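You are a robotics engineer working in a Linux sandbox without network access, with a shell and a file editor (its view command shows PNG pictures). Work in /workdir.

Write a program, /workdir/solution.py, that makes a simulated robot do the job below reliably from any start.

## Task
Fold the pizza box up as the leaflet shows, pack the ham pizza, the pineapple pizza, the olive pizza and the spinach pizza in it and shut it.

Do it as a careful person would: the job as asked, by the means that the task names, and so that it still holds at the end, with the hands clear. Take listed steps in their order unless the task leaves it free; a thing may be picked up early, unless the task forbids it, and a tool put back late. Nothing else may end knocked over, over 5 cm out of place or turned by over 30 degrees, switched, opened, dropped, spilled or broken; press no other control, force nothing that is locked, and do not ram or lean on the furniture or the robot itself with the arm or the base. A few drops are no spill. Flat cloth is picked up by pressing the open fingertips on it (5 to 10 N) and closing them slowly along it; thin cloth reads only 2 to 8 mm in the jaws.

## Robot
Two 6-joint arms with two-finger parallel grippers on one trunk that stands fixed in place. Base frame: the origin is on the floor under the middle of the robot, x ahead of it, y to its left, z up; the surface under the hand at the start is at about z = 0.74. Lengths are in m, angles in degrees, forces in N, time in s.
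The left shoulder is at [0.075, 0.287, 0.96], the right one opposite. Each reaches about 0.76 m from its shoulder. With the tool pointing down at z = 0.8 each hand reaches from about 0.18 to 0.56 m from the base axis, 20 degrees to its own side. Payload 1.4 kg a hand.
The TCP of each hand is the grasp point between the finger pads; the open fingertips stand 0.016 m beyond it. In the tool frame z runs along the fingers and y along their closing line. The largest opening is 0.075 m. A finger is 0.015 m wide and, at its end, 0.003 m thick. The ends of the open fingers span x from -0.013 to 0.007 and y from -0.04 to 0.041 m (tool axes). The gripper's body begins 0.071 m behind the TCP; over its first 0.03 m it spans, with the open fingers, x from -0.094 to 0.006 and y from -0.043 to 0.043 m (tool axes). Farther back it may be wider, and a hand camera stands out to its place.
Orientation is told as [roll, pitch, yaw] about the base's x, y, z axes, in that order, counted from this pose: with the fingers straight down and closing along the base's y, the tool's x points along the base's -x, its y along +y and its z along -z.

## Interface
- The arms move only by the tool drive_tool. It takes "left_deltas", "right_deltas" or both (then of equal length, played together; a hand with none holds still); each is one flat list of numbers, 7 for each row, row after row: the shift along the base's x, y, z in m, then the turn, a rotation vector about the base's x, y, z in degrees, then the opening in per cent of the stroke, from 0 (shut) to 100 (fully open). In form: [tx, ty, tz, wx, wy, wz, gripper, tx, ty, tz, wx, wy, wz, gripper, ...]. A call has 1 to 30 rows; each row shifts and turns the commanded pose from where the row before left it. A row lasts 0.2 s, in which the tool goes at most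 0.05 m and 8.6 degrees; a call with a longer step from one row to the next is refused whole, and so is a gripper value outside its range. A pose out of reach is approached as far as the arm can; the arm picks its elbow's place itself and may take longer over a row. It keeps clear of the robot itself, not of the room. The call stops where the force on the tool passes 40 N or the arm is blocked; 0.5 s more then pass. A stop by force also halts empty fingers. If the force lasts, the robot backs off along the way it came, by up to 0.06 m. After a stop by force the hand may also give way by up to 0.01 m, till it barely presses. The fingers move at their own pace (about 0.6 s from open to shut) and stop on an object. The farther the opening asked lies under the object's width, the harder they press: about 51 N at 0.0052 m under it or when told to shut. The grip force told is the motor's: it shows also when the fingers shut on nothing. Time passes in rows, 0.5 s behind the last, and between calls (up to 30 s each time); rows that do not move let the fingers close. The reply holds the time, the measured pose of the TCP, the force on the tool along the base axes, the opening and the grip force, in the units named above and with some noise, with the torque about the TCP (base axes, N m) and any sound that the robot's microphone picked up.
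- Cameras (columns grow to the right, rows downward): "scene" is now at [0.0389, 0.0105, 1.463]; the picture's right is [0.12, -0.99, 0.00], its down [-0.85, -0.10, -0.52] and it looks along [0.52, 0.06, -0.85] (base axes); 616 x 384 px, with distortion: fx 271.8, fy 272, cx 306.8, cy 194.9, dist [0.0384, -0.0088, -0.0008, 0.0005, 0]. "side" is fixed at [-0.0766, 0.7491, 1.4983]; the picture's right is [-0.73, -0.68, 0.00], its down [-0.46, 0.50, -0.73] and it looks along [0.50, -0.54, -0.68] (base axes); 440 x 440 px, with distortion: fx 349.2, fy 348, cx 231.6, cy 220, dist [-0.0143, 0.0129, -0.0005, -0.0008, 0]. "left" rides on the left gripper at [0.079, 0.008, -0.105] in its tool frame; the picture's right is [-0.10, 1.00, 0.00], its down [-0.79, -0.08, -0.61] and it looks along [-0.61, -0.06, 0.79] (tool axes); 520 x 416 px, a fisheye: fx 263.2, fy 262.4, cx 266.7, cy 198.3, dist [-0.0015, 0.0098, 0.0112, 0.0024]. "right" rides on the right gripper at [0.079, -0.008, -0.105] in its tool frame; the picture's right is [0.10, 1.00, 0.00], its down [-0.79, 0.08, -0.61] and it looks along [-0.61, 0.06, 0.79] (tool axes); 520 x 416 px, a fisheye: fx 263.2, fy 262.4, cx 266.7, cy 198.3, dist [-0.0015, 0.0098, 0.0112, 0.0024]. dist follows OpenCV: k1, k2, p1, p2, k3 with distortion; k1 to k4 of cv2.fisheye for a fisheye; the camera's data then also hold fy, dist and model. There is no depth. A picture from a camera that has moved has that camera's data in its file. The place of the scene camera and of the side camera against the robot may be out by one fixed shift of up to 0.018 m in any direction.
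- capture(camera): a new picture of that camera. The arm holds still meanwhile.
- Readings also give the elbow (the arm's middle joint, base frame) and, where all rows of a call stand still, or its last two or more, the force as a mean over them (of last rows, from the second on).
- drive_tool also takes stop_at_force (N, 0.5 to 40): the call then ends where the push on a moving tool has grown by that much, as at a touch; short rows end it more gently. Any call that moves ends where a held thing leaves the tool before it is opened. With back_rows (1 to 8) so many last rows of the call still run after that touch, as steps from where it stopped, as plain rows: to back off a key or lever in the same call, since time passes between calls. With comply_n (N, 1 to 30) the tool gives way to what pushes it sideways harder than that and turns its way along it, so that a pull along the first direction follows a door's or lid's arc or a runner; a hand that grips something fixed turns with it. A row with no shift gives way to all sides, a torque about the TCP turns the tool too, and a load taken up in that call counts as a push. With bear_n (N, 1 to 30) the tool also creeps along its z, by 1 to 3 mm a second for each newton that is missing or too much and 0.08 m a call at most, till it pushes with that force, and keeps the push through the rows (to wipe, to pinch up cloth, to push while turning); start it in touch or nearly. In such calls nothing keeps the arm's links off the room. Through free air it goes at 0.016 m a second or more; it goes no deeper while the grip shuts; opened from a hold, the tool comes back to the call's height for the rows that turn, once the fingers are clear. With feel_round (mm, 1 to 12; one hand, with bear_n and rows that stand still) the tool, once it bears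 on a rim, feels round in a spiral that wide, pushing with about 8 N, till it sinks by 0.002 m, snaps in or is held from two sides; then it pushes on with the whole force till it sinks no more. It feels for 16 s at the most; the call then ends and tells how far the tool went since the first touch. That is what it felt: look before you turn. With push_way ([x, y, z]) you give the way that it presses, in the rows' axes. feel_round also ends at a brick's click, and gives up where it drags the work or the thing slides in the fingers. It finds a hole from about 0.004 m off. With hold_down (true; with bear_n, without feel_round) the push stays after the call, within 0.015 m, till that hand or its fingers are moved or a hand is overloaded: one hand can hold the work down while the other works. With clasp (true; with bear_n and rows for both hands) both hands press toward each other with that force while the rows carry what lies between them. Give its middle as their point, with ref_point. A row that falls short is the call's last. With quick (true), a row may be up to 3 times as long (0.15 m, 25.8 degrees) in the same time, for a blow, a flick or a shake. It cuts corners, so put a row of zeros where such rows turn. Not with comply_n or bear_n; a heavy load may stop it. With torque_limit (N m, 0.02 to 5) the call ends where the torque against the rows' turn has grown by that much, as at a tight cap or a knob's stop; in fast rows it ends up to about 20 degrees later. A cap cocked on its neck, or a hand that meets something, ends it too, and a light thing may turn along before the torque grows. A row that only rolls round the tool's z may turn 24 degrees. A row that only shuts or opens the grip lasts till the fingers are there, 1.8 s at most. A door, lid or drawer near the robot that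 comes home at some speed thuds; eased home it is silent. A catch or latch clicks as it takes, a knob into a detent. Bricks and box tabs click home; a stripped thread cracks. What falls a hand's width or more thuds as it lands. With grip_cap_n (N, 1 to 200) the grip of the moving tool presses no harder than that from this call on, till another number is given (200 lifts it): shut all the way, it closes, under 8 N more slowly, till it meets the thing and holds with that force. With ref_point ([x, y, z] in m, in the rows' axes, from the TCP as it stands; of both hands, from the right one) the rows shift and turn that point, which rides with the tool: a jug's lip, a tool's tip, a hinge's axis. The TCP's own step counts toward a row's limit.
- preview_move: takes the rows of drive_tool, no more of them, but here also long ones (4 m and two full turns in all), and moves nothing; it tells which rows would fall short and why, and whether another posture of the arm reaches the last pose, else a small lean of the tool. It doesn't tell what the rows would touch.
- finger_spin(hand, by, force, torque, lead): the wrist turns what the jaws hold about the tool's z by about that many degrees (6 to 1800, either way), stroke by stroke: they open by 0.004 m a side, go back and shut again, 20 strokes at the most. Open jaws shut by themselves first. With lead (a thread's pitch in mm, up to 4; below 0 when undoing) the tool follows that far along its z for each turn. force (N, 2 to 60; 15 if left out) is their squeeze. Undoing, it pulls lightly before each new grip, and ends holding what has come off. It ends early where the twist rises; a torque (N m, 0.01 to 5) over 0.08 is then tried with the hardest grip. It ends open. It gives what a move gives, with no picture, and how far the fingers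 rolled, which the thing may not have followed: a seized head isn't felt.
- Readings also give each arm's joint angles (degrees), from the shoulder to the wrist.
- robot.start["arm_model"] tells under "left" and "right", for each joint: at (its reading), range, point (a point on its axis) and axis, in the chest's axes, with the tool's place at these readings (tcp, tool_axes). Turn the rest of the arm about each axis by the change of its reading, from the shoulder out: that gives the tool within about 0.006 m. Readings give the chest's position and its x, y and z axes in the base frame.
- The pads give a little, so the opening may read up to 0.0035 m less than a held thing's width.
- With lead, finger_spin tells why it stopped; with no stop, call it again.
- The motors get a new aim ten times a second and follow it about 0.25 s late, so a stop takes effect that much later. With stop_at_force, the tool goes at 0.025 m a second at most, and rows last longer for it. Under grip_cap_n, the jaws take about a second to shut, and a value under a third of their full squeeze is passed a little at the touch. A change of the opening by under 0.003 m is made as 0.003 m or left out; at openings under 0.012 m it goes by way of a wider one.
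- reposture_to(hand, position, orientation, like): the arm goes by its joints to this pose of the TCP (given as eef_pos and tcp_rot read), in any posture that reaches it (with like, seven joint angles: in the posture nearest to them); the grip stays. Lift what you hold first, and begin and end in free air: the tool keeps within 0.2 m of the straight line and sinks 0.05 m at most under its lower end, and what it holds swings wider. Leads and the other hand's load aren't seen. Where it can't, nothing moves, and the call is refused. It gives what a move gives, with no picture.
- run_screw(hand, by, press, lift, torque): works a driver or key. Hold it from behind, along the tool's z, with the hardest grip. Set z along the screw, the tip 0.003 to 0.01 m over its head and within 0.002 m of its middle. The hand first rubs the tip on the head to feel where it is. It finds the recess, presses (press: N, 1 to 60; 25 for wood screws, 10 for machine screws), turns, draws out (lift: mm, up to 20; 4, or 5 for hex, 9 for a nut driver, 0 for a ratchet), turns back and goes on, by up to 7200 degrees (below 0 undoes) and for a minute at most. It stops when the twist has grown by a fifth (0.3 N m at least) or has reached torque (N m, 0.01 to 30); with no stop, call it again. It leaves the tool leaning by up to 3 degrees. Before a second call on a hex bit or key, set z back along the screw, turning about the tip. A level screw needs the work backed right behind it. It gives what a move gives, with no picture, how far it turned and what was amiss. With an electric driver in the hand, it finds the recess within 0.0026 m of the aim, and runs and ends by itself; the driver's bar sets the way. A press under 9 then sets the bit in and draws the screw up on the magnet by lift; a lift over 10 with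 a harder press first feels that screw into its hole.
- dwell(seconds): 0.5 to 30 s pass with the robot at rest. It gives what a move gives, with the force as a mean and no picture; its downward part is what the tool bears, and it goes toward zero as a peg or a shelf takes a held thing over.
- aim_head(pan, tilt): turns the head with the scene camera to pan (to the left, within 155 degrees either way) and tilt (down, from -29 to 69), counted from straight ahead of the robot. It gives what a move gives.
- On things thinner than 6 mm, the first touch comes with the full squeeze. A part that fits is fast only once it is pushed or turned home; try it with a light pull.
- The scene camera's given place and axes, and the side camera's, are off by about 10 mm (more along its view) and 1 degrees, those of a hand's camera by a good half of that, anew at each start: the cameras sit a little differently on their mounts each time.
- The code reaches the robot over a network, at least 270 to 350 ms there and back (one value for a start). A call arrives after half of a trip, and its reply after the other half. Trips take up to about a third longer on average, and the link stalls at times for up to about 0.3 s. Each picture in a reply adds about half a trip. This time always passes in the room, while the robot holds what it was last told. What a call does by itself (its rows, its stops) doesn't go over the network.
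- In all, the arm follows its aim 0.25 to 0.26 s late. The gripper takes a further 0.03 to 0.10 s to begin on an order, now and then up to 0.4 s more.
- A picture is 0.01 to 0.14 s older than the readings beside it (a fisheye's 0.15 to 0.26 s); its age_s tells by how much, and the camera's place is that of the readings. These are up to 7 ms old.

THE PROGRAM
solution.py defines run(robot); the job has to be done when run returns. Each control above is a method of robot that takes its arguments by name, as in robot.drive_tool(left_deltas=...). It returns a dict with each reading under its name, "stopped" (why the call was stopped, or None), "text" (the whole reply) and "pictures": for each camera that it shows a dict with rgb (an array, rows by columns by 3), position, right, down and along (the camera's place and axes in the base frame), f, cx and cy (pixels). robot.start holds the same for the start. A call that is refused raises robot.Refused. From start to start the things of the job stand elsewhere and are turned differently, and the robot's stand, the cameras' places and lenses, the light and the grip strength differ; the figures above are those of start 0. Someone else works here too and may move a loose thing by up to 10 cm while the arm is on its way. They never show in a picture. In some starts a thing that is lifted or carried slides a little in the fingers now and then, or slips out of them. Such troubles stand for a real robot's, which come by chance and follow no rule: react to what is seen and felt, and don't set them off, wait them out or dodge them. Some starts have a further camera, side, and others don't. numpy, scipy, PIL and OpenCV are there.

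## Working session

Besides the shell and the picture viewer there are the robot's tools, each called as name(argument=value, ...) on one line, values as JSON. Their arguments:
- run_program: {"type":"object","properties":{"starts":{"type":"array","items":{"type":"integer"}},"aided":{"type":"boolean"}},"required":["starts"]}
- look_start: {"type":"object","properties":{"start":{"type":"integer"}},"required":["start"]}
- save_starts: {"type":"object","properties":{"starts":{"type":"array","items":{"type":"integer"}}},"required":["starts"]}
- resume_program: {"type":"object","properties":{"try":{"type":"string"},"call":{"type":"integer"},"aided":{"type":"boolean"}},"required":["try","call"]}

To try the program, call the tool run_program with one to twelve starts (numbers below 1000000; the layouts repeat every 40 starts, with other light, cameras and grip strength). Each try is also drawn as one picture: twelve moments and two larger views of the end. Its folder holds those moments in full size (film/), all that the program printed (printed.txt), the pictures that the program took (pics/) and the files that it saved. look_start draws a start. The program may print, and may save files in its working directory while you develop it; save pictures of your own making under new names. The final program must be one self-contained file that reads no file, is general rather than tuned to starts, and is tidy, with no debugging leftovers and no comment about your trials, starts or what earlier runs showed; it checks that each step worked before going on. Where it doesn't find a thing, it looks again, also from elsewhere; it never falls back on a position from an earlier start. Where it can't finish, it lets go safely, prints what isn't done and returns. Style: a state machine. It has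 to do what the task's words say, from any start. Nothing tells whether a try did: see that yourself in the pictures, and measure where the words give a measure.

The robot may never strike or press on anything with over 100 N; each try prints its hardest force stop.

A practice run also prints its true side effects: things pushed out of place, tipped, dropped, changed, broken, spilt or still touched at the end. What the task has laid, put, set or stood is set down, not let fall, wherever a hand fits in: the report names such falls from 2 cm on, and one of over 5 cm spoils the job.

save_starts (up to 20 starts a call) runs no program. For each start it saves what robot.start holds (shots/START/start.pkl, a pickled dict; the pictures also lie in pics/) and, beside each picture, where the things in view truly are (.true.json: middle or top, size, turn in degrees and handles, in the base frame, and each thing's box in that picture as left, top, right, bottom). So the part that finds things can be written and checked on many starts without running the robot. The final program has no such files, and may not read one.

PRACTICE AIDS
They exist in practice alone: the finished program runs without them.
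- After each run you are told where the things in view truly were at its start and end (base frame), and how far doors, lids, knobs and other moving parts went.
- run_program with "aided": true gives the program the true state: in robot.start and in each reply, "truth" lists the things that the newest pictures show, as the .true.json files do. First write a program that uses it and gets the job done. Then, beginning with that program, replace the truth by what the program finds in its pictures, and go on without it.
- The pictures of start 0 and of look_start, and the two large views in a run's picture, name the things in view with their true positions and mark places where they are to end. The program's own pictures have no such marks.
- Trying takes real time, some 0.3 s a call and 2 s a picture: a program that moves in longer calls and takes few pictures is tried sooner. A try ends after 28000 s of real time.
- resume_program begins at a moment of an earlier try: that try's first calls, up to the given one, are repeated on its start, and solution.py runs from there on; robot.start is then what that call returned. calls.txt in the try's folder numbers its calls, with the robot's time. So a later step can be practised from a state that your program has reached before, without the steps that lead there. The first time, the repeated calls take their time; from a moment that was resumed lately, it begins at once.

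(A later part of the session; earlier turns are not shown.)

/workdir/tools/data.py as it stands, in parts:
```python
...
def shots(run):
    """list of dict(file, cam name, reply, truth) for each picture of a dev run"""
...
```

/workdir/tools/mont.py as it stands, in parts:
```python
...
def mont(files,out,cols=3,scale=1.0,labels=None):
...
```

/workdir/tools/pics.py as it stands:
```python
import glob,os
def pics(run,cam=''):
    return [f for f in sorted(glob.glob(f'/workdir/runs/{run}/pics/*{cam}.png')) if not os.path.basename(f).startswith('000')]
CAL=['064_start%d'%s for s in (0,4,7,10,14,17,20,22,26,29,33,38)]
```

```bash
cd /workdir; for r in 042 043 044 054 055 059 063; do echo "=== $r"; f=$(ls -d runs/${r}_*)/solution.py; sed -n '/^def run/,$p' $f; cat $(ls -d runs/${r}_*)/printed.txt | head -50 | cut -c1-170; done
```

```text
=== 042
def run(robot):
    b=B(robot,('038_start0',89)); b.frame=b.box(); P=b.P
    ears(b,sides=(1,-1),ends=(1,))
    b.go('',right=P(0,-250,150))
    b.frame=b.box()
    drag(b,40)
    ears(b,sides=(-1,1),ends=(-1,))
    b.go('',right=P(0,-250,150))
    b.frame=b.box()
    prebend(b)
    b.frame=b.box()
    inner3(b)
    b.pic('left'); b.show('end')
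    b.save()
94 50 L[108 68 6] e[-7 0 -6] F[-9 -2 2] M[1 0 1] w0/38 | 378 144 741 -2 lbe=61 lfe=-12 ls=89 rbe=-14 rfe=-13 rs=89 
95 95 L[97 58 9] e[3 7 -7] F[-12 -3 4] M[1 -1 1] w0/38 | 375 145 741 0 lbe=89 ls=92 
96 off L[134 76 67] e[6 1 -3] F[2 1 2] M[-1 1 -1] w0/38 | 375 145 741 0 lbe=47 ls=89 
98 110 L[71 56 28] e[-15 5 -6] F[-8 -1 2] M[1 -1 1] w40/0 | 375 145 741 0 lbe=123 ls=87 
99 top L[57 77 30] e[-5 5 -4] F[-8 3 1] M[-1 -1 -1] w19/0 | 375 145 741 0 lbe=158 ls=89 
100 held | 375 145 741 0  
101 off L[121 58 78] e[6 0 -4] F[2 0 3] M[-1 1 -1] w40/0 | 375 145 741 0 lbe=95 ls=87 
108 50 R[115 -67 16] e[0 2 4] F[12 9 -1] M[0 1 -1] w0/38 | 375 145 741 0 rbe=53 
109 95 R[100 -58 11] e[8 -5 -5] F[-8 -1 3] M[-2 -1 -1] w0/38 | 373 144 741 -1 rbe=87 rs=92 
110 off R[132 -76 69] e[7 1 -1] F[1 1 1] M[0 2 0] w0/38 | 373 144 741 -1 rbe=47 rs=89 
112 110 R[78 -52 24] e[-11 -2 -10] F[-8 -7 3] M[1 -1 -1] w43/1 | 373 144 741 -1 rbe=127 rs=92 
113 top R[57 -76 25] e[-7 -5 -9] F[-8 -6 1] M[1 0 0] w21/0 | 373 144 741 -1 rbe=159 rs=81 
114 held | 373 144 741 -1  
115 off R[121 -55 78] e[4 4 -4] F[1 1 3] M[0 1 1] w42/0 | 373 144 741 0 rbe=94 rs=89 
120 drag L[4 4 2] e[-4 3 -1] F[12 -2 -12] M[0 0 -1] w0/40 | 408 143 741 0 lbe=94 rbe=93 
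121 up L[11 1 97] e[6 0 -3] F[1 -1 3] M[0 1 0] w0/40 | 408 143 741 0  
126 50 R[-110 -69 13] e[5 0 1] F[3 7 -2] M[-1 0 -1] w0/40 | 408 143 741 0 rfe=56 
127 95 R[-77 -56 21] e[12 0 5] F[6 6 -2] M[-1 1 2] w0/40 | 408 143 741 0 rfe=113 rs=88 
128 off R[-117 -74 74] e[4 6 4] F[0 1 3] M[-1 0 -1] w0/39 | 408 143 741 0 rfe=61 rs=87 
130 110 R[-94 -51 38] e[-7 1 4] F[11 6 -2] M[0 2 2] w43/0 | 408 143 741 0 rfe=88 rs=90 
131 top R[-93 -65 36] e[-24 1 2] F[12 6 -2] M[0 1 2] w30/0 | 410 143 741 0 rfe=90 rs=92 
132 held | 412 143 741 1 rfe=91 
133 off R[-114 -49 86] e[6 7 4] F[-1 1 2] M[-1 0 -1] w44/0 | 412 143 741 1 rfe=61 rs=89 
140 50 L[-113 67 13] e[2 -1 1] F[4 -4 -2] M[0 0 1] w0/40 | 412 143 741 1 lfe=57 ls=85 
141 95 L[-78 57 20] e[10 1 4] F[5 -3 -3] M[0 1 1] w0/39 | 412 143 741 1 lfe=110 ls=84 
142 off L[-106 81 79] e[16 1 9] F[1 2 3] M[-1 1 -1] w0/39 | 412 143 741 1 lfe=60 ls=83 
144 110 L[-77 56 35] e[14 1 1] F[7 -1 -2] M[1 1 0] w39/0 | 412 143 741 1 lfe=122 ls=90 
145 top L[-61 69 35] e[11 2 1] F[7 0 -2] M[-1 1 -1] w28/0 | 413 143 741 1 lfe=148 ls=88 
146 held | 413 143 741 1  
147 off L[-110 59 83] e[11 -3 1] F[1 -1 2] M[1 1 0] w40/0 | 413 143 741 1 lfe=88 ls=87 
153 land L[-132 28 1] e[-6 3 -2] F[3 2 -26] M[0 8 0] w70/0 | 413 143 742 1  
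level 3 0.87
160 shut L[-143 28 1] e[-8 3 -2] F[7 0 -23] M[0 6 0] w63/13 | 410 143 742 1  
161 roll L[-129 28 2] e[-6 3 -1] F[9 -2 -22] M[1 5 0] w58/9 | 410 143 742 1 iw=26 lfe=89 wt=15 
162 off L[-126 25 13] e[-3 0 1] F[-5 2 2] M[0 -1 0] w73/0 | 410 143 742 1 iw=7 lfe=88 wt=0 
163 land L[-129 29 0] e[-10 4 -3] F[6 0 -28] M[1 11 1] w74/0 | 410 143 742 1  
164 shut L[-129 29 1] e[-9 4 -2] F[10 -1 -25] M[0 9 0] w65/14 | 411 143 742 1 iw=8 
165 roll L[-129 28 2] e[-9 4 -1] F[9 -1 -24] M[-2 4 3] w55/6 | 411 143 742 1 iw=50 lfe=97 ls=92 wt=9 
166 off L[-128 27 11] e[-4 0 -1] F[-5 2 2] M[0 -1 1] w73/0 | 415 144 742 2 iw=21 lfe=88 ls=89 wt=0 
168 land L[-121 26 1] e[-5 -1 -2] F[3 2 -26] M[-1 8 0] w73/0 | 418 143 742 2  
169 shut L[-121 25 1] e[-5 -1 -2] F[6 0 -24] M[0 8 0] w68/14 | 418 143 742 2 iw=22 
170 roll L[-116 25 1] e[0 -1 -2] F[9 0 -26] M[-2 -3 1] w45/8 | 418 143 742 2 iw=97 
171 held L[-116 25 2] e[0 -1 -1] F[8 -1 -25] M[-2 -3 1] w44/9 | 418 143 742 2 iw=100 
STOP stopped in row 2 (left hand): the force on the tool passed its limit at 40 N (the readings are from after the stop); the commanded pose is now the measured one []
172 off L[-120 25 6] e[0 -1 -74] F[0 1 -2] M[-1 2 2] w37/0 | 422 144 742 2 iw=105 wt=6 
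=== 043
def run(robot):
    b=B(robot,('042_start0',149)); b.frame=b.box(); P=b.P
    ears(b,sides=(-1,),ends=(-1,),first=False)
    b.go('',right=P(0,-250,150))
    b.frame=b.box()
    prebend(b)
    b.frame=b.box()
    inner3(b)
    b.pic('left'); b.show('end')
    b.save()
154 110 R[-70 -49 39] e[16 4 5] F[6 5 -1] M[-1 0 0] w53/0 | 413 143 741 1 lbe=94 lfe=88 ls=87 rbe=93 rfe=114 rs=88 
155 top R[-59 -68 41] e[8 -3 7] F[8 7 -3] M[0 1 0] w29/1 | 413 143 741 1 rfe=142 rs=92 
156 held | 413 143 741 1 rfe=143 
157 off R[-109 -50 87] e[7 7 5] F[-1 2 2] M[-1 1 -1] w49/0 | 413 143 741 1 rfe=85 rs=89 
163 land L[-131 22 1] e[-5 2 -2] F[3 1 -26] M[0 8 0] w70/0 | 413 143 741 1  
level 2 0.47
169 shut L[-142 23 1] e[-5 3 -2] F[8 -1 -23] M[2 8 0] w61/13 | 412 143 741 1 rfe=84 
170 roll L[-128 22 2] e[-3 2 -1] F[8 -1 -24] M[1 5 1] w57/8 | 412 143 741 1 iw=27 wt=16 
171 off L[-128 21 13] e[-3 1 1] F[-4 2 2] M[0 -1 1] w73/0 | 412 143 742 1 iw=7 wt=2 
172 land L[-129 23 1] e[-7 3 -2] F[2 1 -26] M[0 9 1] w75/0 | 412 143 742 1  
173 shut L[-129 24 1] e[-7 4 -2] F[8 0 -23] M[0 9 0] w62/14 | 412 143 742 1 iw=8 
174 roll L[-127 23 2] e[-5 3 -1] F[9 -2 -24] M[1 2 1] w54/8 | 412 143 742 1 iw=50 wt=11 
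175 off L[-124 20 13] e[-2 0 1] F[-5 2 2] M[0 -1 0] w73/0 | 412 143 742 1 iw=22 wt=2 
177 land L[-117 22 1] e[-4 0 -2] F[6 2 -25] M[-1 8 0] w73/0 | 414 143 742 1 iw=21 
178 shut L[-117 22 1] e[-4 0 -2] F[8 2 -22] M[0 8 0] w71/14 | 414 143 742 1 iw=23 
179 roll L[-115 22 2] e[-2 0 -1] F[7 -1 -24] M[0 5 0] w64/10 | 414 143 742 1 iw=48 wt=9 
180 roll L[-116 22 2] e[-3 0 -1] F[8 -2 -23] M[1 2 0] w42/0 | 414 143 742 1 iw=90 wt=10 
181 roll L[-116 22 2] e[-3 0 -1] F[8 -1 -24] M[0 -3 0] w11/20 | 414 143 742 1 iw=148 wt=6 
182 held L[-117 22 3] e[-4 0 0] F[8 -2 -23] M[-1 -5 1] w10/24 | 414 143 742 1 iw=152 wt=0 
183 off L[-109 18 82] e[4 -4 2] F[-2 -1 3] M[1 0 1] w73/0 | 414 143 742 1 iw=90 wt=3 
184 end | 414 143 742 1  
=== 044
def run(robot):
    b=B(robot,('043_start0',184)); b.frame=b.box(); P=b.P; R=RF; v=12
    front_up(b,v)
    N=lambda z,t,gap,F=(3,0),**k:P(-92,v,z,R(t),gap,-1,F=(F[0],0,F[1]),sp=0.06,**k)
    servo(b,'lean','left',[N(30,45,75)],limit=8,tries=3)
    b.go('close',left=N(30,45,50).but(push=b.L.want.push),hold=1,cap=25)
    b.pic('left')
    for z,t,g,F in ((30,40,43,(2,-2)),(29,33,37,(1,-3)),(28,24,30,(1,-4)),(26,16,24,(2,-3)),(24,8,17,(2,-2)),(22,0,10,(2,0))):
        servo(b,'press','left',[N(z,t,g,F)],limit=8,tries=2,hold=2)
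    b.go('squeeze',left=b.L.want.but(grip=True),hold=4,cap=200)
    b.pic('left')
    b.save()
187 hold R[23 -47 2] e[-2 -2 -1] F[7 5 -18] M[5 6 1] w0/40 | 414 143 741 1 iw=90 lbe=94 lfe=88 ls=87 rbe=93 rfe=84 rs=86 wt=3 
188 pinch L[-144 15 23] e[0 3 -3] F[2 2 -2] M[-2 0 0] w3/17 | 414 143 741 1 iw=88 wt=2 
189 lift L[-115 15 58] e[-4 3 1] F[11 -2 -1] M[0 1 0] w3/17 | 415 143 744 1 fw=41 iw=92 rs=88 wt=4 
190 back L[-132 16 45] e[-3 2 0] F[-7 0 2] M[1 -1 2] w3/17 | 414 143 742 2 fw=22 iw=88 rbe=92 rs=87 wt=3 
191 open L[-163 16 8] e[-3 2 0] F[-5 1 3] M[0 -1 0] w75/0 | 414 143 741 2 fw=19 iw=89 
193 raise 1 x[2 2 2] L[-138 13 13] e[-11 -2 -2] F[11 0 -2] M[0 0 -1] w75/2 | 415 143 741 2  
195 raise 1 x[ 5  1 -4] L[-131 13 25] e[-9 2 1] F[8 0 2] M[2 -2 0] w75/2 | 417 144 741 1 fw=32 rs=86 
197 raise 1 x[ 6  0 -5] L[-129 11 27] e[-9 5 -2] F[14 -2 -2] M[1 -3 1] w75/2 | 423 145 741 -1 fw=36 rbe=88 rs=85 
199 raise 1 x[6 0 2] L[-128 10 27] e[-11 6 -7] F[14 -2 -3] M[1 -2 1] w75/2 | 428 145 741 -2 rbe=87 rs=84 
201 raise 1 x[ 8 -2 -1] L[-121 12 36] e[-5 6 0] F[16 -3 -5] M[0 -4 2] w75/2 | 435 143 741 -2 fw=48 rs=82 
204 lean 2 x[-6  1  5] L[-100 0 43] e[13 -7 13] F[-1 0 -3] M[0 1 0] w75/0 | 435 143 741 -2 fw=78 lfe=89 rfe=87 
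205 close L[-110 4 35] e[4 -2 5] F[0 1 -5] M[-2 -1 1] w50/2 | 435 143 741 -2 fw=59 iw=90 lfe=88 rfe=85 
208 press 1 x[-2  0  0] L[-118 3 29] e[-3 -1 -1] F[1 0 0] M[0 1 0] w45/19 | 436 144 741 -3 fw=47 iw=112 wt=0 
209 press 0 x[-2  0  0] L[-116 2 31] e[-1 -1 2] F[2 2 -1] M[-1 2 1] w45/25 | 436 144 741 -3 fw=52 rfe=91 
211 press 1 x[ 2 -1 -8] L[-111 3 33] e[3 -1 5] F[8 -3 -16] M[1 0 3] w45/25 | 436 144 741 -3 fw=60 rfe=102 
213 press 1 x[ 1 -2 -8] L[-103 3 34] e[12 -1 8] F[8 -4 -16] M[0 0 1] w44/25 | 436 143 741 -3 fw=71 iw=114 rfe=116 rs=86 wt=-3 
215 press 1 x[ 1 -2 -8] L[-99 3 35] e[16 -2 11] F[8 -3 -17] M[0 0 2] w44/23 | 436 143 741 -3 fw=78 iw=115 rfe=126 rs=92 
217 press 1 x[ 0 -2 -8] L[-99 3 35] e[16 -1 13] F[8 -4 -16] M[-2 3 3] w45/28 | 436 143 741 -3 fw=79 iw=113 rfe=127 wt=0 
218 squeeze L[-98 3 35] e[16 -1 13] F[9 -4 -16] M[-1 3 3] w44/50 | 436 143 741 -3 fw=80 iw=114 wt=-2 
=== 054
def run(robot):
    b=B(robot,('053_start0',278)); b.frame=b.box(); P=b.P
    b.strict=False
    b.go('',left=P(180,30,150))
    u=180; du=-105; R=np.eye(3)
    b.go('',left=[P(u,0,100,R),P(u,0,8,R),P(u,0,3,R,F=(0,0,-14))],hold=1)
    b.go('drag',left=[P(u,0,3,R,F=(-5,0,-14)),P(u+du,0,3,R,F=(-5,0,-14),sp=0.05)],hold=1)
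    b.go('up',left=[P(u+du,0,3,R),P(u+du,0,100,R)])
    b.frame=b.box()
    for side in (1,-1):
        f=Flap(b,'left',(221,91*side),(0,side),38); f.slant=0.15
        strokes(b,f); stroke3(b,f)
        b.pic('left'); b.show('free'); b.frame=b.box()
    b.save()
281 drag L[163 2 2] e[7 2 -1] F[-8 0 -12] M[1 0 1] w0/39 | 222 137 741 0 fw=89 iw=91 lbe=93 lfe=90 ls=89 rbe=92 rfe=90 rs=89 wt=88 
282 up L[164 0 95] e[8 0 -5] F[0 -2 3] M[-1 1 0] w0/39 | 222 137 742 0  
285 land L[217 73 0] e[-4 0 -3] F[-1 -2 -26] M[6 -1 -1] w63/0 | 222 137 742 0  
level 3 0.30
292 shut L[218 83 0] e[-3 1 -2] F[2 -5 -20] M[4 0 0] w54/13 | 222 139 742 0  
293 roll L[217 70 1] e[-4 -1 -2] F[5 -6 -25] M[5 1 0] w51/8 | 222 139 742 0 llw=41 
294 off L[220 74 6] e[-1 3 -6] F[-8 1 3] M[-1 0 0] w75/0 | 222 139 742 0 llw=16 
295 land L[218 72 0] e[-3 5 -3] F[2 -6 -27] M[8 0 0] w71/0 | 222 139 742 0  
296 shut L[219 72 0] e[-2 5 -3] F[2 -5 -25] M[6 1 1] w54/15 | 222 139 742 0  
297 roll L[218 69 1] e[-3 2 -2] F[5 -7 -26] M[2 1 -1] w44/7 | 222 139 742 0 llw=74 
298 off L[220 70 5] e[-1 3 -7] F[-8 2 3] M[-1 0 0] w75/0 | 222 139 742 0 llw=35 
299 land L[222 60 0] e[1 1 -3] F[1 -4 -26] M[8 0 0] w74/0 | 222 139 742 0  
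300 shut L[222 60 0] e[1 1 -3] F[4 -5 -25] M[6 0 1] w59/7 | 222 139 742 0 llw=36 
301 roll L[222 58 1] e[1 -1 -2] F[4 -3 -24] M[3 -1 1] w43/0 | 222 139 742 0 llw=83 
302 roll L[222 59 1] e[1 0 -2] F[4 -5 -22] M[0 -2 0] w13/13 | 222 139 742 0 llw=151 
303 roll L[222 61 1] e[1 1 -2] F[6 -7 -24] M[-2 -1 1] w10/23 | 222 138 742 0 llw=154 
304 held L[222 61 1] e[1 1 -2] F[5 -7 -23] M[-3 -2 1] w9/22 | 222 138 742 0  
305 off L[227 61 76] e[6 1 -4] F[1 1 2] M[-1 1 -1] w73/0 | 222 138 742 0 llw=92 
306 free | 222 138 742 0  
309 land L[214 -71 -1] e[-7 2 -4] F[0 3 -25] M[-7 -1 1] w63/0 | 222 138 742 0  
level 2 0.69
315 shut L[216 -84 1] e[-5 -1 -2] F[0 6 -21] M[-6 -1 0] w55/13 | 222 137 742 0  
316 roll L[214 -71 0] e[-7 1 -3] F[0 6 -22] M[-5 1 -1] w51/9 | 222 137 742 0 rlw=42 
317 off L[222 -77 14] e[3 -6 2] F[9 -6 -2] M[1 0 1] w75/0 | 224 136 742 0 rlw=16 
318 land L[217 -67 0] e[-4 0 -3] F[-1 6 -24] M[-9 0 0] w70/0 | 224 136 742 0  
319 shut L[218 -68 1] e[-3 -1 -2] F[-2 7 -21] M[-6 0 -1] w58/14 | 224 136 742 0 rlw=17 
320 roll L[217 -66 0] e[-4 1 -3] F[1 5 -22] M[-1 1 -2] w45/7 | 224 136 742 0 rlw=78 
321 off L[225 -74 14] e[4 -6 2] F[11 -7 -1] M[1 0 1] w73/0 | 224 137 742 0 rlw=37 
322 land L[216 -58 0] e[-5 1 -3] F[0 4 -25] M[-9 0 0] w73/0 | 224 137 742 0  
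323 shut L[216 -59 1] e[-5 0 -2] F[-1 4 -22] M[-5 1 0] w51/4 | 224 137 742 0 rlw=53 
324 roll L[216 -57 1] e[-5 2 -2] F[-2 4 -21] M[-4 1 0] w28/8 | 224 137 742 0 rlw=106 
325 roll L[216 -58 1] e[-5 1 -2] F[1 3 -20] M[0 0 -1] w13/12 | 224 137 742 0 rlw=153 
326 roll L[214 -57 -1] e[-7 2 -4] F[2 1 -26] M[0 2 -1] w10/17 | 224 137 742 0 rlw=157 
327 held L[214 -57 0] e[-7 2 -3] F[1 3 -25] M[1 1 -1] w10/16 | 224 137 742 0  
328 off L[222 -60 80] e[3 -2 0] F[11 -9 1] M[1 0 1] w73/0 | 226 136 742 0 rlw=94 
329 free | 226 136 742 0  
=== 055
def run(robot):
    b=B(robot,('054_start0',329)); b.frame=b.box(); P=b.P
    b.strict=False
    f=Flap(b,'left',(305,0),(1,0),38,yaw=-90,pitch=-15); f.slant=0.15
    b.go('',left=P(240,0,110,Z(-90),63))
    strokes(b,f); stroke3(b,f)
    b.pic('left'); b.show('free'); b.frame=b.box()
    b.go('away',left=P(150,300,240),hold=2); b.pic(); b.show('end')
    b.save()
333 land L[277 5 -1] e[-10 5 -4] F[2 -1 -26] M[-1 -7 0] w64/0 | 226 136 742 0 fw=89 iw=91 lbe=93 lfe=90 llw=92 ls=89 rbe=92 rfe=90 rlw=94 rs=89 wt=88 
level 2 1.05
339 shut L[291 4 -1] e[-7 4 -3] F[-8 3 -22] M[-2 -6 0] w61/9 | 226 136 742 0  
STOP stopped in row 5 (left hand): the arm was blocked (hand on something outside); the commanded pose is now the measured one []
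340 roll L[312 3 16] e[0 0 0] F[0 1 1] M[0 -1 0] w48/0 | 223 136 741 0 flap=33 
341 off L[288 1 10] e[0 0 -2] F[13 -2 -2] M[-1 0 -1] w73/0 | 225 135 741 0 flap=19 
342 land L[272 2 0] e[-9 2 -3] F[-9 0 -22] M[0 -8 1] w72/0 | 225 135 742 0  
343 shut L[271 2 0] e[-10 2 -3] F[-6 -1 -23] M[1 -6 1] w67/14 | 225 135 742 0 flap=20 
STOP stopped in row 6 (left hand): the arm was blocked; the commanded pose is now the measured one []
344 roll L[307 2 17] e[0 0 0] F[-1 0 -3] M[0 0 0] w41/1 | 210 135 742 0 flap=74 
345 off L[298 3 5] e[-2 1 -7] F[14 -4 -1] M[0 1 -1] w73/0 | 206 133 741 0 flap=33 
346 land L[277 5 -2] e[-2 5 -5] F[-6 0 -29] M[0 -10 1] w75/0 | 200 133 742 0  
347 shut L[279 5 -1] e[0 5 -4] F[-5 0 -25] M[0 -6 0] w54/6 | 200 133 742 0 flap=37 
348 roll L[275 5 -2] e[-4 5 -5] F[-4 0 -24] M[0 -4 1] w35/0 | 200 133 742 0 flap=86 
STOP stopped in row 5 (left hand): the arm was blocked; the commanded pose is now the measured one []
349 roll L[294 3 11] e[0 0 0] F[-3 0 -2] M[1 -2 0] w8/0 | 199 133 741 0 flap=125 
STOP stopped in row 7 (left hand): the arm was blocked; the commanded pose is now the measured one []
350 roll L[294 3 7] e[0 0 0] F[1 -2 -6] M[0 0 1] w3/21 | 194 134 742 0 flap=132 
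351 held L[298 3 10] e[3 0 3] F[2 -1 -3] M[1 0 1] w3/21 | 194 134 742 0  
352 off L[287 0 72] e[2 0 -8] F[11 -3 0] M[0 1 -1] w74/0 | 194 133 742 0 flap=74 
353 free | 194 133 742 0  
354 away L[143 304 228] e[-7 4 -12] F[7 3 4] M[0 1 1] w0/35 | 194 133 742 0  
355 end | 194 133 742 0  
=== 059
def run(robot):
    b=B(robot,('057_start0',358)); b.frame=b.box(); P=b.P
    back_up(b)
    b.go('away',left=P(50,300,240),right=P(0,-250,200),hold=2); b.pic(); b.show('end')
    b.save()
361 hold R[-43 -47 5] e[-2 -2 2] F[1 0 -19] M[1 0 1] w0/39 | 325 125 741 -3 fw=89 iw=91 lbe=93 lfe=90 llw=92 ls=89 flap=72 rbe=92 rfe=90 rlw=94 rs=89 wt=88 
362 pinch L[239 91 4] e[-10 0 -13] F[-4 0 -3] M[0 0 0] w3/8 | 325 125 741 -3 llw=87 
363 45 L[183 88 111] e[-10 2 -15] F[-7 1 1] M[0 0 2] w3/8 | 324 127 741 -2 bw=43 lid=8 
364 100 L[72 86 144] e[-8 19 -14] F[-5 -4 -1] M[0 0 0] w3/8 | 310 138 742 6 bw=91 llw=84 lid=5 flap=69 
365 held L[71 87 144] e[-8 19 -14] F[-4 -4 -1] M[1 0 1] w3/8 | 310 138 742 6  
366 back L[164 88 125] e[-12 10 -17] F[7 -2 1] M[0 1 -1] w3/8 | 321 129 741 0 bw=54 llw=88 lid=4 
367 open L[125 81 174] e[-1 0 -3] F[-5 0 -1] M[1 1 1] w30/0 | 321 129 741 0 bw=39 lid=0 
369 away L[60 295 228] e[-8 2 -12] F[8 3 5] M[0 0 -1] w0/39 R[-8 -254 199] e[2 0 -1] F[7 3 3] M[0 1 -1] w0/39 | 321 129 741 0  
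370 end | 321 129 741 0  
=== 063
def run(robot):
    b=B(robot,('062_start0',412)); b.frame=b.box(); P=b.P
    H,K=shutter(b)
    b.go('back',left=[K(110,0,75,0.5),H(75,18,load=0),H(55,18,load=0),H(42,16,0,15,0),H(42,16,80,15,0)])
    b.frame=b.box()
    carry(b,0.375,0.13,0)
    Bw,L=b.T['back wall']['now'],b.T['lid']['now']
    b.go('land',left=[P(50,50,280,RF(0,-12),75),H(Bw,L,70,22,0),H(Bw,L,0,22,0)],hold=1)
    b.go('60',left=[H(Bw,L),H(60,L)]); b.frame=b.box()
    b.go('75',left=[H(75,L)]); b.frame=b.box()
    b.go('115',left=[K(115,0,75)]); b.frame=b.box()
    b.go('130',left=[K(130,0,75)]); b.frame=b.box()
    b.go('150',left=[K(140,5,75),K(150,10,75)],hold=1); b.frame=b.box(); b.pic('left')
    b.strict=False
    b.go('160',left=[K(158,19,64),K(160,19,56)],hold=2); b.pic('left'); b.show('')
    b.go('168',left=[K(168,23,54)],hold=2); b.pic('left'); b.show('')
    b.go('172',left=[K(172,18,54)],hold=2); b.pic('left'); b.show('')
    b.go('175',left=[K(173,14,62),K(175,5,75)],hold=2)
    b.go('180',left=[K(180,0,75,4)],hold=2)
    b.go('180',left=[K(180,0,75,8)],hold=2)
    wait(b,10); b.pic('left'); b.show('held')
    p=K(180,0,75,0)
    b.go('off',left=[p,p.but(place=p.place+[0,0,0.12])],hold=2)
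    b.go('away',left=P(50,300,240),hold=2); b.pic(); b.show('end')
    wait(b,10); b.pic(); b.show('end')
    b.save()
413 back L[282 -28 265] e[49 -29 28] F[4 -2 1] M[0 0 -1] w75/0 MISS 0.071 | 285 84 741 7 bw=44 fw=89 iw=92 lbe=93 lfe=90 llw=88 ls=89 lid=16 flap=69 rbe=92 rfe=90 rlw=94 
415 pinch L[31 94 26] e[-1 3 -4] F[1 0 -4] M[0 0 -1] w3/21 | 266 84 741 9 bw=41 ls=90 lid=15 wt=87 
416 carry L[33 94 27] e[0 1 -3] F[7 -1 0] M[0 1 -1] w3/22 | 354 130 742 1  
417 open L[41 93 108] e[8 -1 -2] F[2 2 3] M[-1 1 -1] w25/0 | 354 130 741 1 flap=74 
418 land L[265 -7 160] e[23 -7 6] F[6 -2 1] M[-1 0 0] w75/0 MISS 0.080 | 354 130 741 1  
419 60 L[160 4 182] e[-7 4 -5] F[-9 3 -3] M[-1 0 0] w75/0 MISS 0.034 | 346 130 741 1 bw=57 lid=18 
420 75 L[97 4 193] e[-7 4 -5] F[-7 2 -2] M[0 0 1] w75/0 | 346 130 741 1 bw=72 lid=22 
421 115 L[26 4 166] e[-10 4 -4] F[-6 2 -1] M[0 -1 1] w75/1 | 346 130 741 1 bw=90 lid=29 
422 130 L[7 4 141] e[-7 4 -3] F[-6 3 -1] M[0 0 1] w75/0 | 346 130 741 1 lid=42 
423 150 L[-17 3 107] e[-7 4 -5] F[-5 3 -2] M[0 -1 1] w75/0 | 342 131 741 2 lid=62 
425 160 L[-27 4 83] e[-11 6 -10] F[0 0 -5] M[-1 -1 1] w57/0 | 335 132 741 2 lid=75 flap=89 
426  | 335 132 741 2 lid=76 
427 168 L[-29 4 70] e[-8 5 -8] F[0 -1 -6] M[0 -1 1] w54/0 | 335 132 741 2 lid=85 flap=92 
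428  | 335 132 741 2  
429 172 L[-27 4 66] e[-1 4 -3] F[4 -3 -2] M[0 2 -1] w54/0 | 339 131 741 2 lid=86 flap=93 
430  | 339 131 741 2  
431 175 L[-15 3 62] e[5 -1 -1] F[4 -3 -1] M[0 2 -1] w75/0 | 332 128 741 4 lid=85 
432 180 L[-17 3 52] e[4 0 0] F[3 -2 -4] M[0 0 -1] w75/0 | 332 128 741 4 lid=90 flap=90 
433 180 L[-20 3 47] e[0 1 -6] F[0 0 -4] M[-1 2 -1] w75/0 | 331 129 741 4 lid=92 flap=89 
435 held | 331 129 741 4  
436 off L[-18 4 173] e[2 2 1] F[0 0 3] M[0 1 0] w75/0 | 331 129 741 4 lid=91 flap=88 
437 away L[70 302 238] e[-1 3 -2] F[9 2 4] M[1 1 1] w0/39 | 331 129 741 4 lbe=90 rs=90 
438 end | 331 129 741 4  
440 end | 331 129 741 4  
```

View /workdir/start0/pics/000_scene.png

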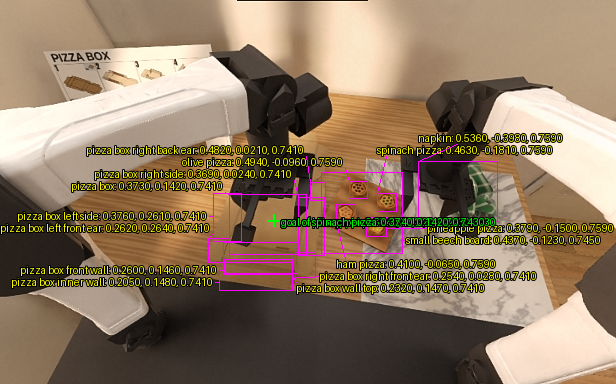

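```bash
cd /workdir; cat tools/vis.py tools/data.py tools/t1.py; sed -n '/^def run/,$p' runs/064_start0/solution.py; ls runs/064_start0/pics | head -40; cat shots/0/pics/*scene*.true.json | head -c 2500
```

```text
import sys; sys.path.insert(0,'/workdir/tools')
from data import *
import types
for f in ('a_base','b_box','c_vision'): exec(compile(open(f'/workdir/fin/{f}.py').read(),f,'exec'))
TN={'left lid wing':'left wing','right lid wing':'right wing','lid flap':'flap'}
def truth_state(T):
    t=T['pizza box']; T={TN.get(k,k):v for k,v in T.items()}
    return np.r_[1000*np.array(t['centre'][:2]),(t['yaw']+90+180)%360-180,[T[n]['now'] if n in T else 0 for n in NAMES[1:]]]
def chains(run):
    st=pickle.load(open(f'/workdir/runs/{run}/log.pkl','rb'))[0][0]
    return {h:Chain(st['arm_model'][h],np.array(st['chest position'])) for h in HANDS}
def picture(s,ch):
    d=json.load(open(s['file'][:-4]+'.json')); d['rgb']=cv2.imread(s['file'])[:,:,::-1].copy(); h=s['cam']; arm=None
    if h in HANDS:
        r=s['reply']; tool=Rotation.from_euler('xyz',r[h+'_tcp_rot'],degrees=True).as_matrix()@DOWN
        arm=types.SimpleNamespace(chain=ch[h],read_joints=ch[h].inverse(1000*np.array(r[h+'_eef_pos']),tool,np.array(r[h+'_joint angles'])[JOINTS])[0])
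    return Picture(h,d,arm)
def draw(b,pic,state,scale=1.5,gamma=1):
    m=b.measure(pic,state,8); o,A=b.frame(state); t,s,_,_=BLANK.pose(o,A,state[FOLDS]); P,ac,seen,wood,faint=BLANK.marks(t,s,pic.eye)
    im=(pic.rgb[:,:,::-1]*(0.7+0.3*pic.clear[...,None])).astype(np.uint8); im=cv2.resize(im,None,fx=scale,fy=scale,interpolation=cv2.INTER_CUBIC)
    uv=(pic.project(P)+0.5)*scale-0.5
    for i in range(len(P)):
        for k in range(0,8,3):
            if seen[i,k]: cv2.circle(im,tuple(np.int32(np.clip(uv[i,k],-1e3,1e4)*4)),3,(255,0,0) if wood[i] else (0,160,0) if faint[i] else (255,0,255),-1,cv2.LINE_AA,2)
    return im
import sys,pickle,glob,os,json,numpy as np,cv2
sys.path.insert(0,'/workdir/tools')
from scipy.spatial.transform import Rotation as Ro
from cam import Cam
from mont import mont
from pics import *
np.set_printoptions(precision=3,suppress=True,linewidth=200)
def shots(run):
    """list of dict(file, cam name, reply, truth) for each picture of a dev run"""
    log=pickle.load(open(f'/workdir/runs/{run}/log.pkl','rb'))
    T={}; out=[]; last=None
    for i,(r,_) in enumerate(log):
        for t in r.get('truth',[]) or []: T[t['name'].replace('pizza box ','')]=t
        if 'left_eef_pos' in r: last=r
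        if 'taken' in r: out.append(dict(call=i,reply=last,T=dict(T),seen=[t['name'].replace('pizza box ','') for t in r.get('truth',[]) or []]))
    f=pics(run); out=out[len(out)-len(f):] if f else []
    for o,x in zip(out,f): o['file']=x; o['cam']=x[:-4].split('_')[-1]; o['run']=run
    return out
def boxframe(T):
    t=T['pizza box']; return np.array([*t['centre'][:2],0.74]),Ro.from_euler('z',t['yaw']+90,degrees=True).as_matrix()
from vis import *
import time
runs=CAL[int(sys.argv[1]):int(sys.argv[2])]; ims=[]; log=[]
for run in runs:
    S=shots(run); ch=chains(run); b=Belief(); tr=truth_state(S[0]['T']); b.reset(BOX,tr[:3],[.3,.3,.3])
    P=[picture(s,ch) for s in S]
    for h in HANDS: b.sight_fingertips([p for k,p in enumerate(P) if p.name==h and k>2][:5])
    print(run)
    for k,(s,p) in enumerate(zip(S,P)):
        if k in (1,2) or k>24: continue
        t=time.time(); b.place(p); tip0=p.tips.mean(0); ax0=p.axes.copy(); f=b.fit(p); t=time.time()-t
        b.place(p,f.state)
        if len(runs)<3: print(k,p.name,'%.0f %.2f n=%.0f'%(f.score,f.share(),f.sought.sum()),'inn',(p.tips.mean(0)-tip0).round(1),turn_of(p.axes@ax0.T).round(1),'%.2fs'%t)
        log.append((run,k,p.name,f.share(),p.tips.mean(0)-tip0,turn_of(p.axes@ax0.T)))
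        if k in (0,3,11,17): ims.append(draw(b,p,f.state))
        if f.share()>0.4: b.accept(f)
    for h in HANDS: print(h,b.state[OFFSET[h]].round(1),b.state[MOUNT[h]].round(1),'shares',np.round([l[3] for l in log if l[0]==run and l[2]==h],2))
mont(ims[:8],'tmp/m.png',2,1)
for h in HANDS:
    e=np.array([np.r_[l[4],l[5]] for l in log if l[2]==h and l[1] not in (3,4,5,17,18)]); print(h,'rms innov',np.sqrt((e**2).mean(0)).round(1),np.abs(e).max(0).round(1))
def run(robot):
    b=B(robot); b.frame=b.box(); b.strict=False
    o=b.frame[0].copy(); b.frame=(np.array([0.0,o[1],0.74]),np.eye(3)); P=b.P
    park={'left':Pose([0.25,0.45,0.98],DOWN,0.075),'right':Pose([0.25,-0.45,0.98],DOWN,0.075)}
    b.go('',**park,hold=2); b.pic(); b.pic('left'); b.pic('right')
    x=max(1000*o[0],350)
    views=[(x+40,40,170,Z(-90)@Y(10)),(x+40,40,90,Z(-90)),(x-60,30,100,Z(-90)@Y(-10)),(x+120,40,110,X(0)@Y(-25)@Z(-90)),(x+20,20,120,Y(15)@Z(-90)),
           (x+20,60,100,Z(-45)),(x-20,0,150,Y(8)),(x,70,70,Y(0)),(x,-70,70,Y(-5)),(x,0,110,X(30)),(x,0,110,X(-30)),(x+90,0,120,Y(-10)),(x,0,120,Z(45)),(x,-20,120,Z(90)@Y(-5))]
    for u,v,z,R in views:
        b.go('',left=P(u,v,z,R,75),hold=4); b.pic('left')
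    b.go('',left=park['left'],hold=1)
    b.frame=(np.array([0.0,min(o[1],0.13),0.74]),np.eye(3))
    views=[(x,-80,170,Z(90)@Y(-5)),(x,-60,90,Z(90)@Y(-15)),(x,-40,100,Z(60)@Y(-15)),(x,-70,100,Z(30)@Y(-10)),(x,-50,100,X(25)),(x-40,-60,120,X(25)@Z(130)),(x,-50,100,X(25)@Z(160)),(x+30,-100,140,Z(35)@Y(-24))]
    for u,v,z,R in views:
        b.go('',right=P(u,v,z,R,75),hold=4); b.pic('right')
    c=np.mean([t['centre'] for n,t in b.T.items() if n.endswith(' pizza')],0)
    b.go('',right=Pose(c+[-0.03,-0.03,0.16],Z(45)@DOWN,0.075),hold=4); b.pic('right')
    b.go('',right=Pose(c+[0,0,0.09],Z(35)@Y(-24)@DOWN,0.075),hold=4); b.pic('right')
    b.go('',right=Pose(c+[0,0,0.09],Z(35)@Y(-24)@DOWN,0.0),hold=4); b.pic('right')
    b.go('',right=park['right'],hold=1); b.pic(); b.show('end')
    b.save()
000_left.json
000_left.png
000_right.json
000_right.png
000_scene.json
000_scene.png
000_side.json
000_side.png
002_scene.json
002_scene.png
003_left.json
003_left.png
004_right.json
004_right.png
007_left.json
007_left.png
009_left.json
009_left.png
012_left.json
012_left.png
014_left.json
014_left.png
017_left.json
017_left.png
019_left.json
019_left.png
022_left.json
022_left.png
024_left.json
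024_left.png
027_left.json
027_left.png
029_left.json
029_left.png
032_left.json
032_left.png
034_left.json
034_left.png
037_left.json
037_left.png
{"time_s": 0.0, "things": [{"name": "pizza box", "centre": [0.373, 0.142, 0.741], "size": [0.188, 0.178, 0.003], "yaw": -92.0, "tilt": 0, "foot_top_z": [0.74, 0.743], "box": [229, 194, 306, 254]}, {"name": "ham pizza", "centre": [0.41, -0.065, 0.759], "size": [0.052, 0.052, 0.018], "yaw": 70.0, "tilt": 0, "foot_top_z": [0.75, 0.768], "box": [336, 204, 355, 222]}, {"name": "pizza box inside", "top": [0.374, 0.142, 0.743], "size": [0.161, 0.141], "yaw": -92.0}, {"name": "pineapple pizza", "centre": [0.379, -0.15, 0.759], "size": [0.052, 0.052, 0.018], "yaw": 140.0, "tilt": 0, "foot_top_z": [0.75, 0.768], "box": [366, 217, 386, 236]}, {"name": "olive pizza", "centre": [0.494, -0.096, 0.759], "size": [0.052, 0.052, 0.018], "yaw": -150.0, "tilt": 0, "foot_top_z": [0.75, 0.768], "box": [349, 181, 367, 198]}, {"name": "spinach pizza", "centre": [0.463, -0.181, 0.759], "size": [0.052, 0.052, 0.018], "yaw": -80.0, "tilt": 0, "foot_top_z": [0.75, 0.768], "box": [377, 193, 396, 211]}, {"name": "small beech board", "centre": [0.437, -0.123, 0.745], "size": [0.19, 0.19, 0.01], "yaw": 70.0, "tilt": 0, "foot_top_z": [0.74, 0.75], "box": [321, 172, 402, 253]}, {"name": "pizza box right front ear", "centre": [0.254, 0.028, 0.741], "handles": [[0.232, 0.033, 0.741]], "moves": "turns", "axis": [0.03, 1.0, 0.0], "pivot": [0.283, 0.026, 0.741], "now": -0.0, "shut_open": [90.0, 0.0], "box": [295, 252, 315, 277]}, {"name": "pizza box front wall", "centre": [0.26, 0.146, 0.741], "moves": "turns", "axis": [0.03, 1.0, 0.0], "pivot": [0.284, 0.145, 0.741], "now": -0.0, "shut_open": [90.0, 0.0], "box": [223, 242, 297, 273]}, {"name": "pizza box wall top",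 "centre": [0.232, 0.147, 0.741], "moves": "turns", "axis": [0.03, 1.0, 0.0], "pivot": [0.236, 0.147, 0.741], "now": -0.0, "shut_open": [90.0, 0.0], "box": [224, 259, 292, 274]}, {"name": "pizza box inner wall", "centre": [0.205, 0.148, 0.741], "handles": [[0.19, 0.148, 0.741]], "moves": "turns", "axis": [0.03, 1.0, 0.0], "pivot": [0.229, 0.147, 0.741], "now": 0.0, "shut_open": [90.0, 0.0], "box": [219, 262, 292, 290]}, {"name": "pizza box right side", "centre": [0.369, 0.024, 0.741], "moves": "turns", "axis": [-1.0, 0.03, 0.0], "pivot": [0.37, 0.048, 0.741], "now": 0.0, "shut_open": [90.0, 0.0], "box": [298, 197, 324, 255]}, {"name": "pizza box left front ear", "centre": [0.262, 0.264, 0.741], "handles": [[0.239, 0.255, 0.741]], "moves": "turns", "axis": [0.03, 1.0, 0.0], "pivot": [0.291, 0.264, 0.741], "now": -0.0, "shut_open": [90
```

```bash
cd /workdir; python3 -c "
import sys; sys.path.insert(0,'tools')
from data import *
print(CAL)
mont([cv2.imread(shots(r)[0]['file']) for r in CAL],'tmp/m.png',3,1,[r for r in CAL])
"; cat tools/lay.py; cat tools/mont.py
```

```text
['064_start0', '064_start4', '064_start7', '064_start10', '064_start14', '064_start17', '064_start20', '064_start22', '064_start26', '064_start29', '064_start33', '064_start38']
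import json,glob,pickle,sys,numpy as np,cv2
sys.path.insert(0,'tools')
from cam import *
from mont import mont
def truth(s):
    T={}
    for f in glob.glob(f'shots/{s}/pics/*.true.json'):
        for t in json.load(open(f))['things']: T[t['name']]=t
    return T
if __name__=='__main__':
  ims=[]
  for s in range(40):
    T=truth(s); b=T['pizza box']
    P={n.split()[0]:t for n,t in T.items() if n.endswith(' pizza')}
    c=np.mean([t['centre'] for t in P.values()],0)
    a=np.radians(b['yaw']+90); R=np.array([[np.cos(a),np.sin(a)],[-np.sin(a),np.cos(a)]])
    by=P['ham']['yaw'] if 'ham' in P else 0
    cor=[c[:2]+0.1343*np.array([np.cos(np.radians(by+45+90*k)),np.sin(np.radians(by+45+90*k))]) for k in range(4)]
    print(s,b['centre'][:2],b['yaw']+90,'board',c[:2].round(2),len(P),'ymax %.2f'%max(p[1] for p in cor),'gap %.3f'%(-max((R@(p-b['centre'][:2]))[1] for p in cor)-0.142),T.get('box leaflet',{}).get('centre',''),end=' || ' if s%2==0 else '\n')
    cam=Cam.load(f'shots/{s}/pics/000_scene.png')
    im=cam.plane([0.95,0.75,0.74],[0,-0.005,0],[-0.005,0,0],260,180)[:,:,::-1].copy()
    px=lambda p:(int((0.75-p[1])/0.005),int((0.95-p[0])/0.005))
    pts=[np.array(b['centre'][:2])+R.T@np.array(q) for q in [(-.19,.09),(-.144,.09),(-.144,.142),(.14,.142),(.305,.13),(.343,.09),(.343,-.09),(.305,-.13),(.14,-.142),(-.144,-.142),(-.144,-.09),(-.19,-.09)]]
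    cv2.polylines(im,[np.array([px(p) for p in pts])],True,(255,0,0)); cv2.polylines(im,[np.array([px(p) for p in cor])],True,(0,0,255))
    cv2.line(im,px((0,0)),px((1,0)),(0,255,0)); cv2.line(im,px((.155,1)),px((.155,-1)),(0,255,0))
    ims.append(im)
  mont(ims,'tmp/m.png',7,1)
import sys,cv2,numpy as np
def mont(files,out,cols=3,scale=1.0,labels=None):
    ims=[cv2.imread(f) if isinstance(f,str) else f for f in files]
    ims=[cv2.resize(i,None,fx=scale,fy=scale,interpolation=cv2.INTER_CUBIC if scale>1 else cv2.INTER_AREA) for i in ims]
    h=max(i.shape[0] for i in ims); w=max(i.shape[1] for i in ims)
    rows=(len(ims)+cols-1)//cols
    M=np.zeros((rows*h,cols*w,3),np.uint8)
    for k,i in enumerate(ims):
        r,c=divmod(k,cols); M[r*h:r*h+i.shape[0],c*w:c*w+i.shape[1]]=i
        lab=labels[k] if labels else (files[k][-28:] if isinstance(files[k],str) else str(k))
        cv2.putText(M,lab,(c*w+3,r*h+14),cv2.FONT_HERSHEY_SIMPLEX,0.45,(0,0,0),3)
        cv2.putText(M,lab,(c*w+3,r*h+14),cv2.FONT_HERSHEY_SIMPLEX,0.45,(0,255,255),1)
    cv2.imwrite(out,M)
if __name__=='__main__':
    mont(sys.argv[4:],sys.argv[1],int(sys.argv[2]),float(sys.argv[3]))
```

View /workdir/tmp/m.png

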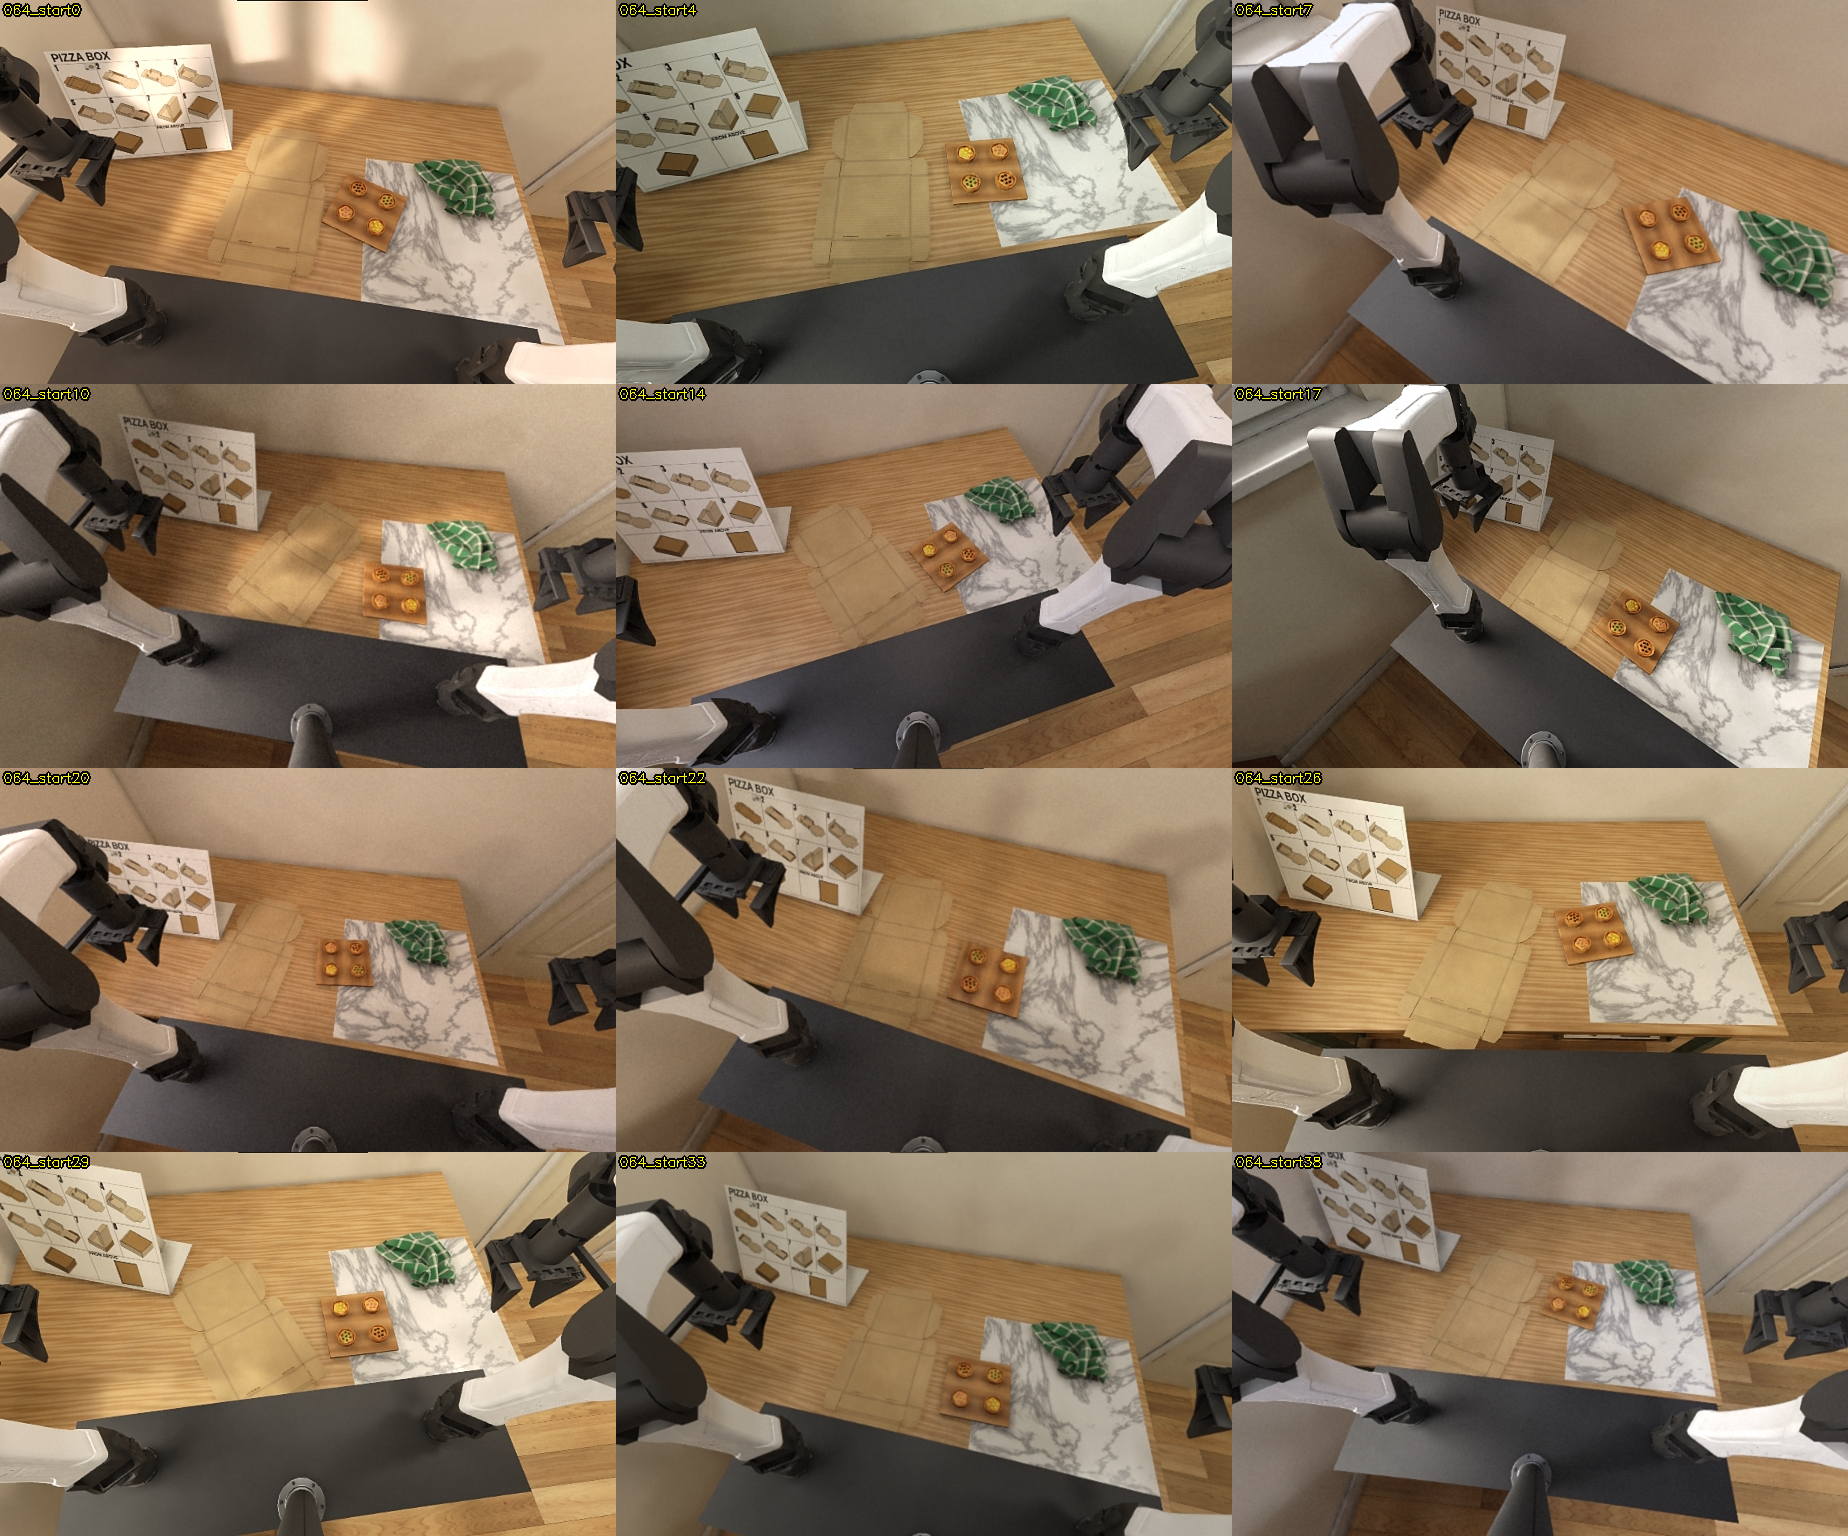

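```bash
cd /workdir; python3 -c "
import sys; sys.path.insert(0,'tools')
from data import *
ims=[]
for r in CAL[:6]:
    S=shots(r); ims+=[cv2.imread(S[25]['file']),cv2.imread(S[26]['file'])]
ims[-1]=cv2.imread(S[27]['file'])
mont(ims,'tmp/m.png',4,0.8)
"
```

```text
(no output)
```

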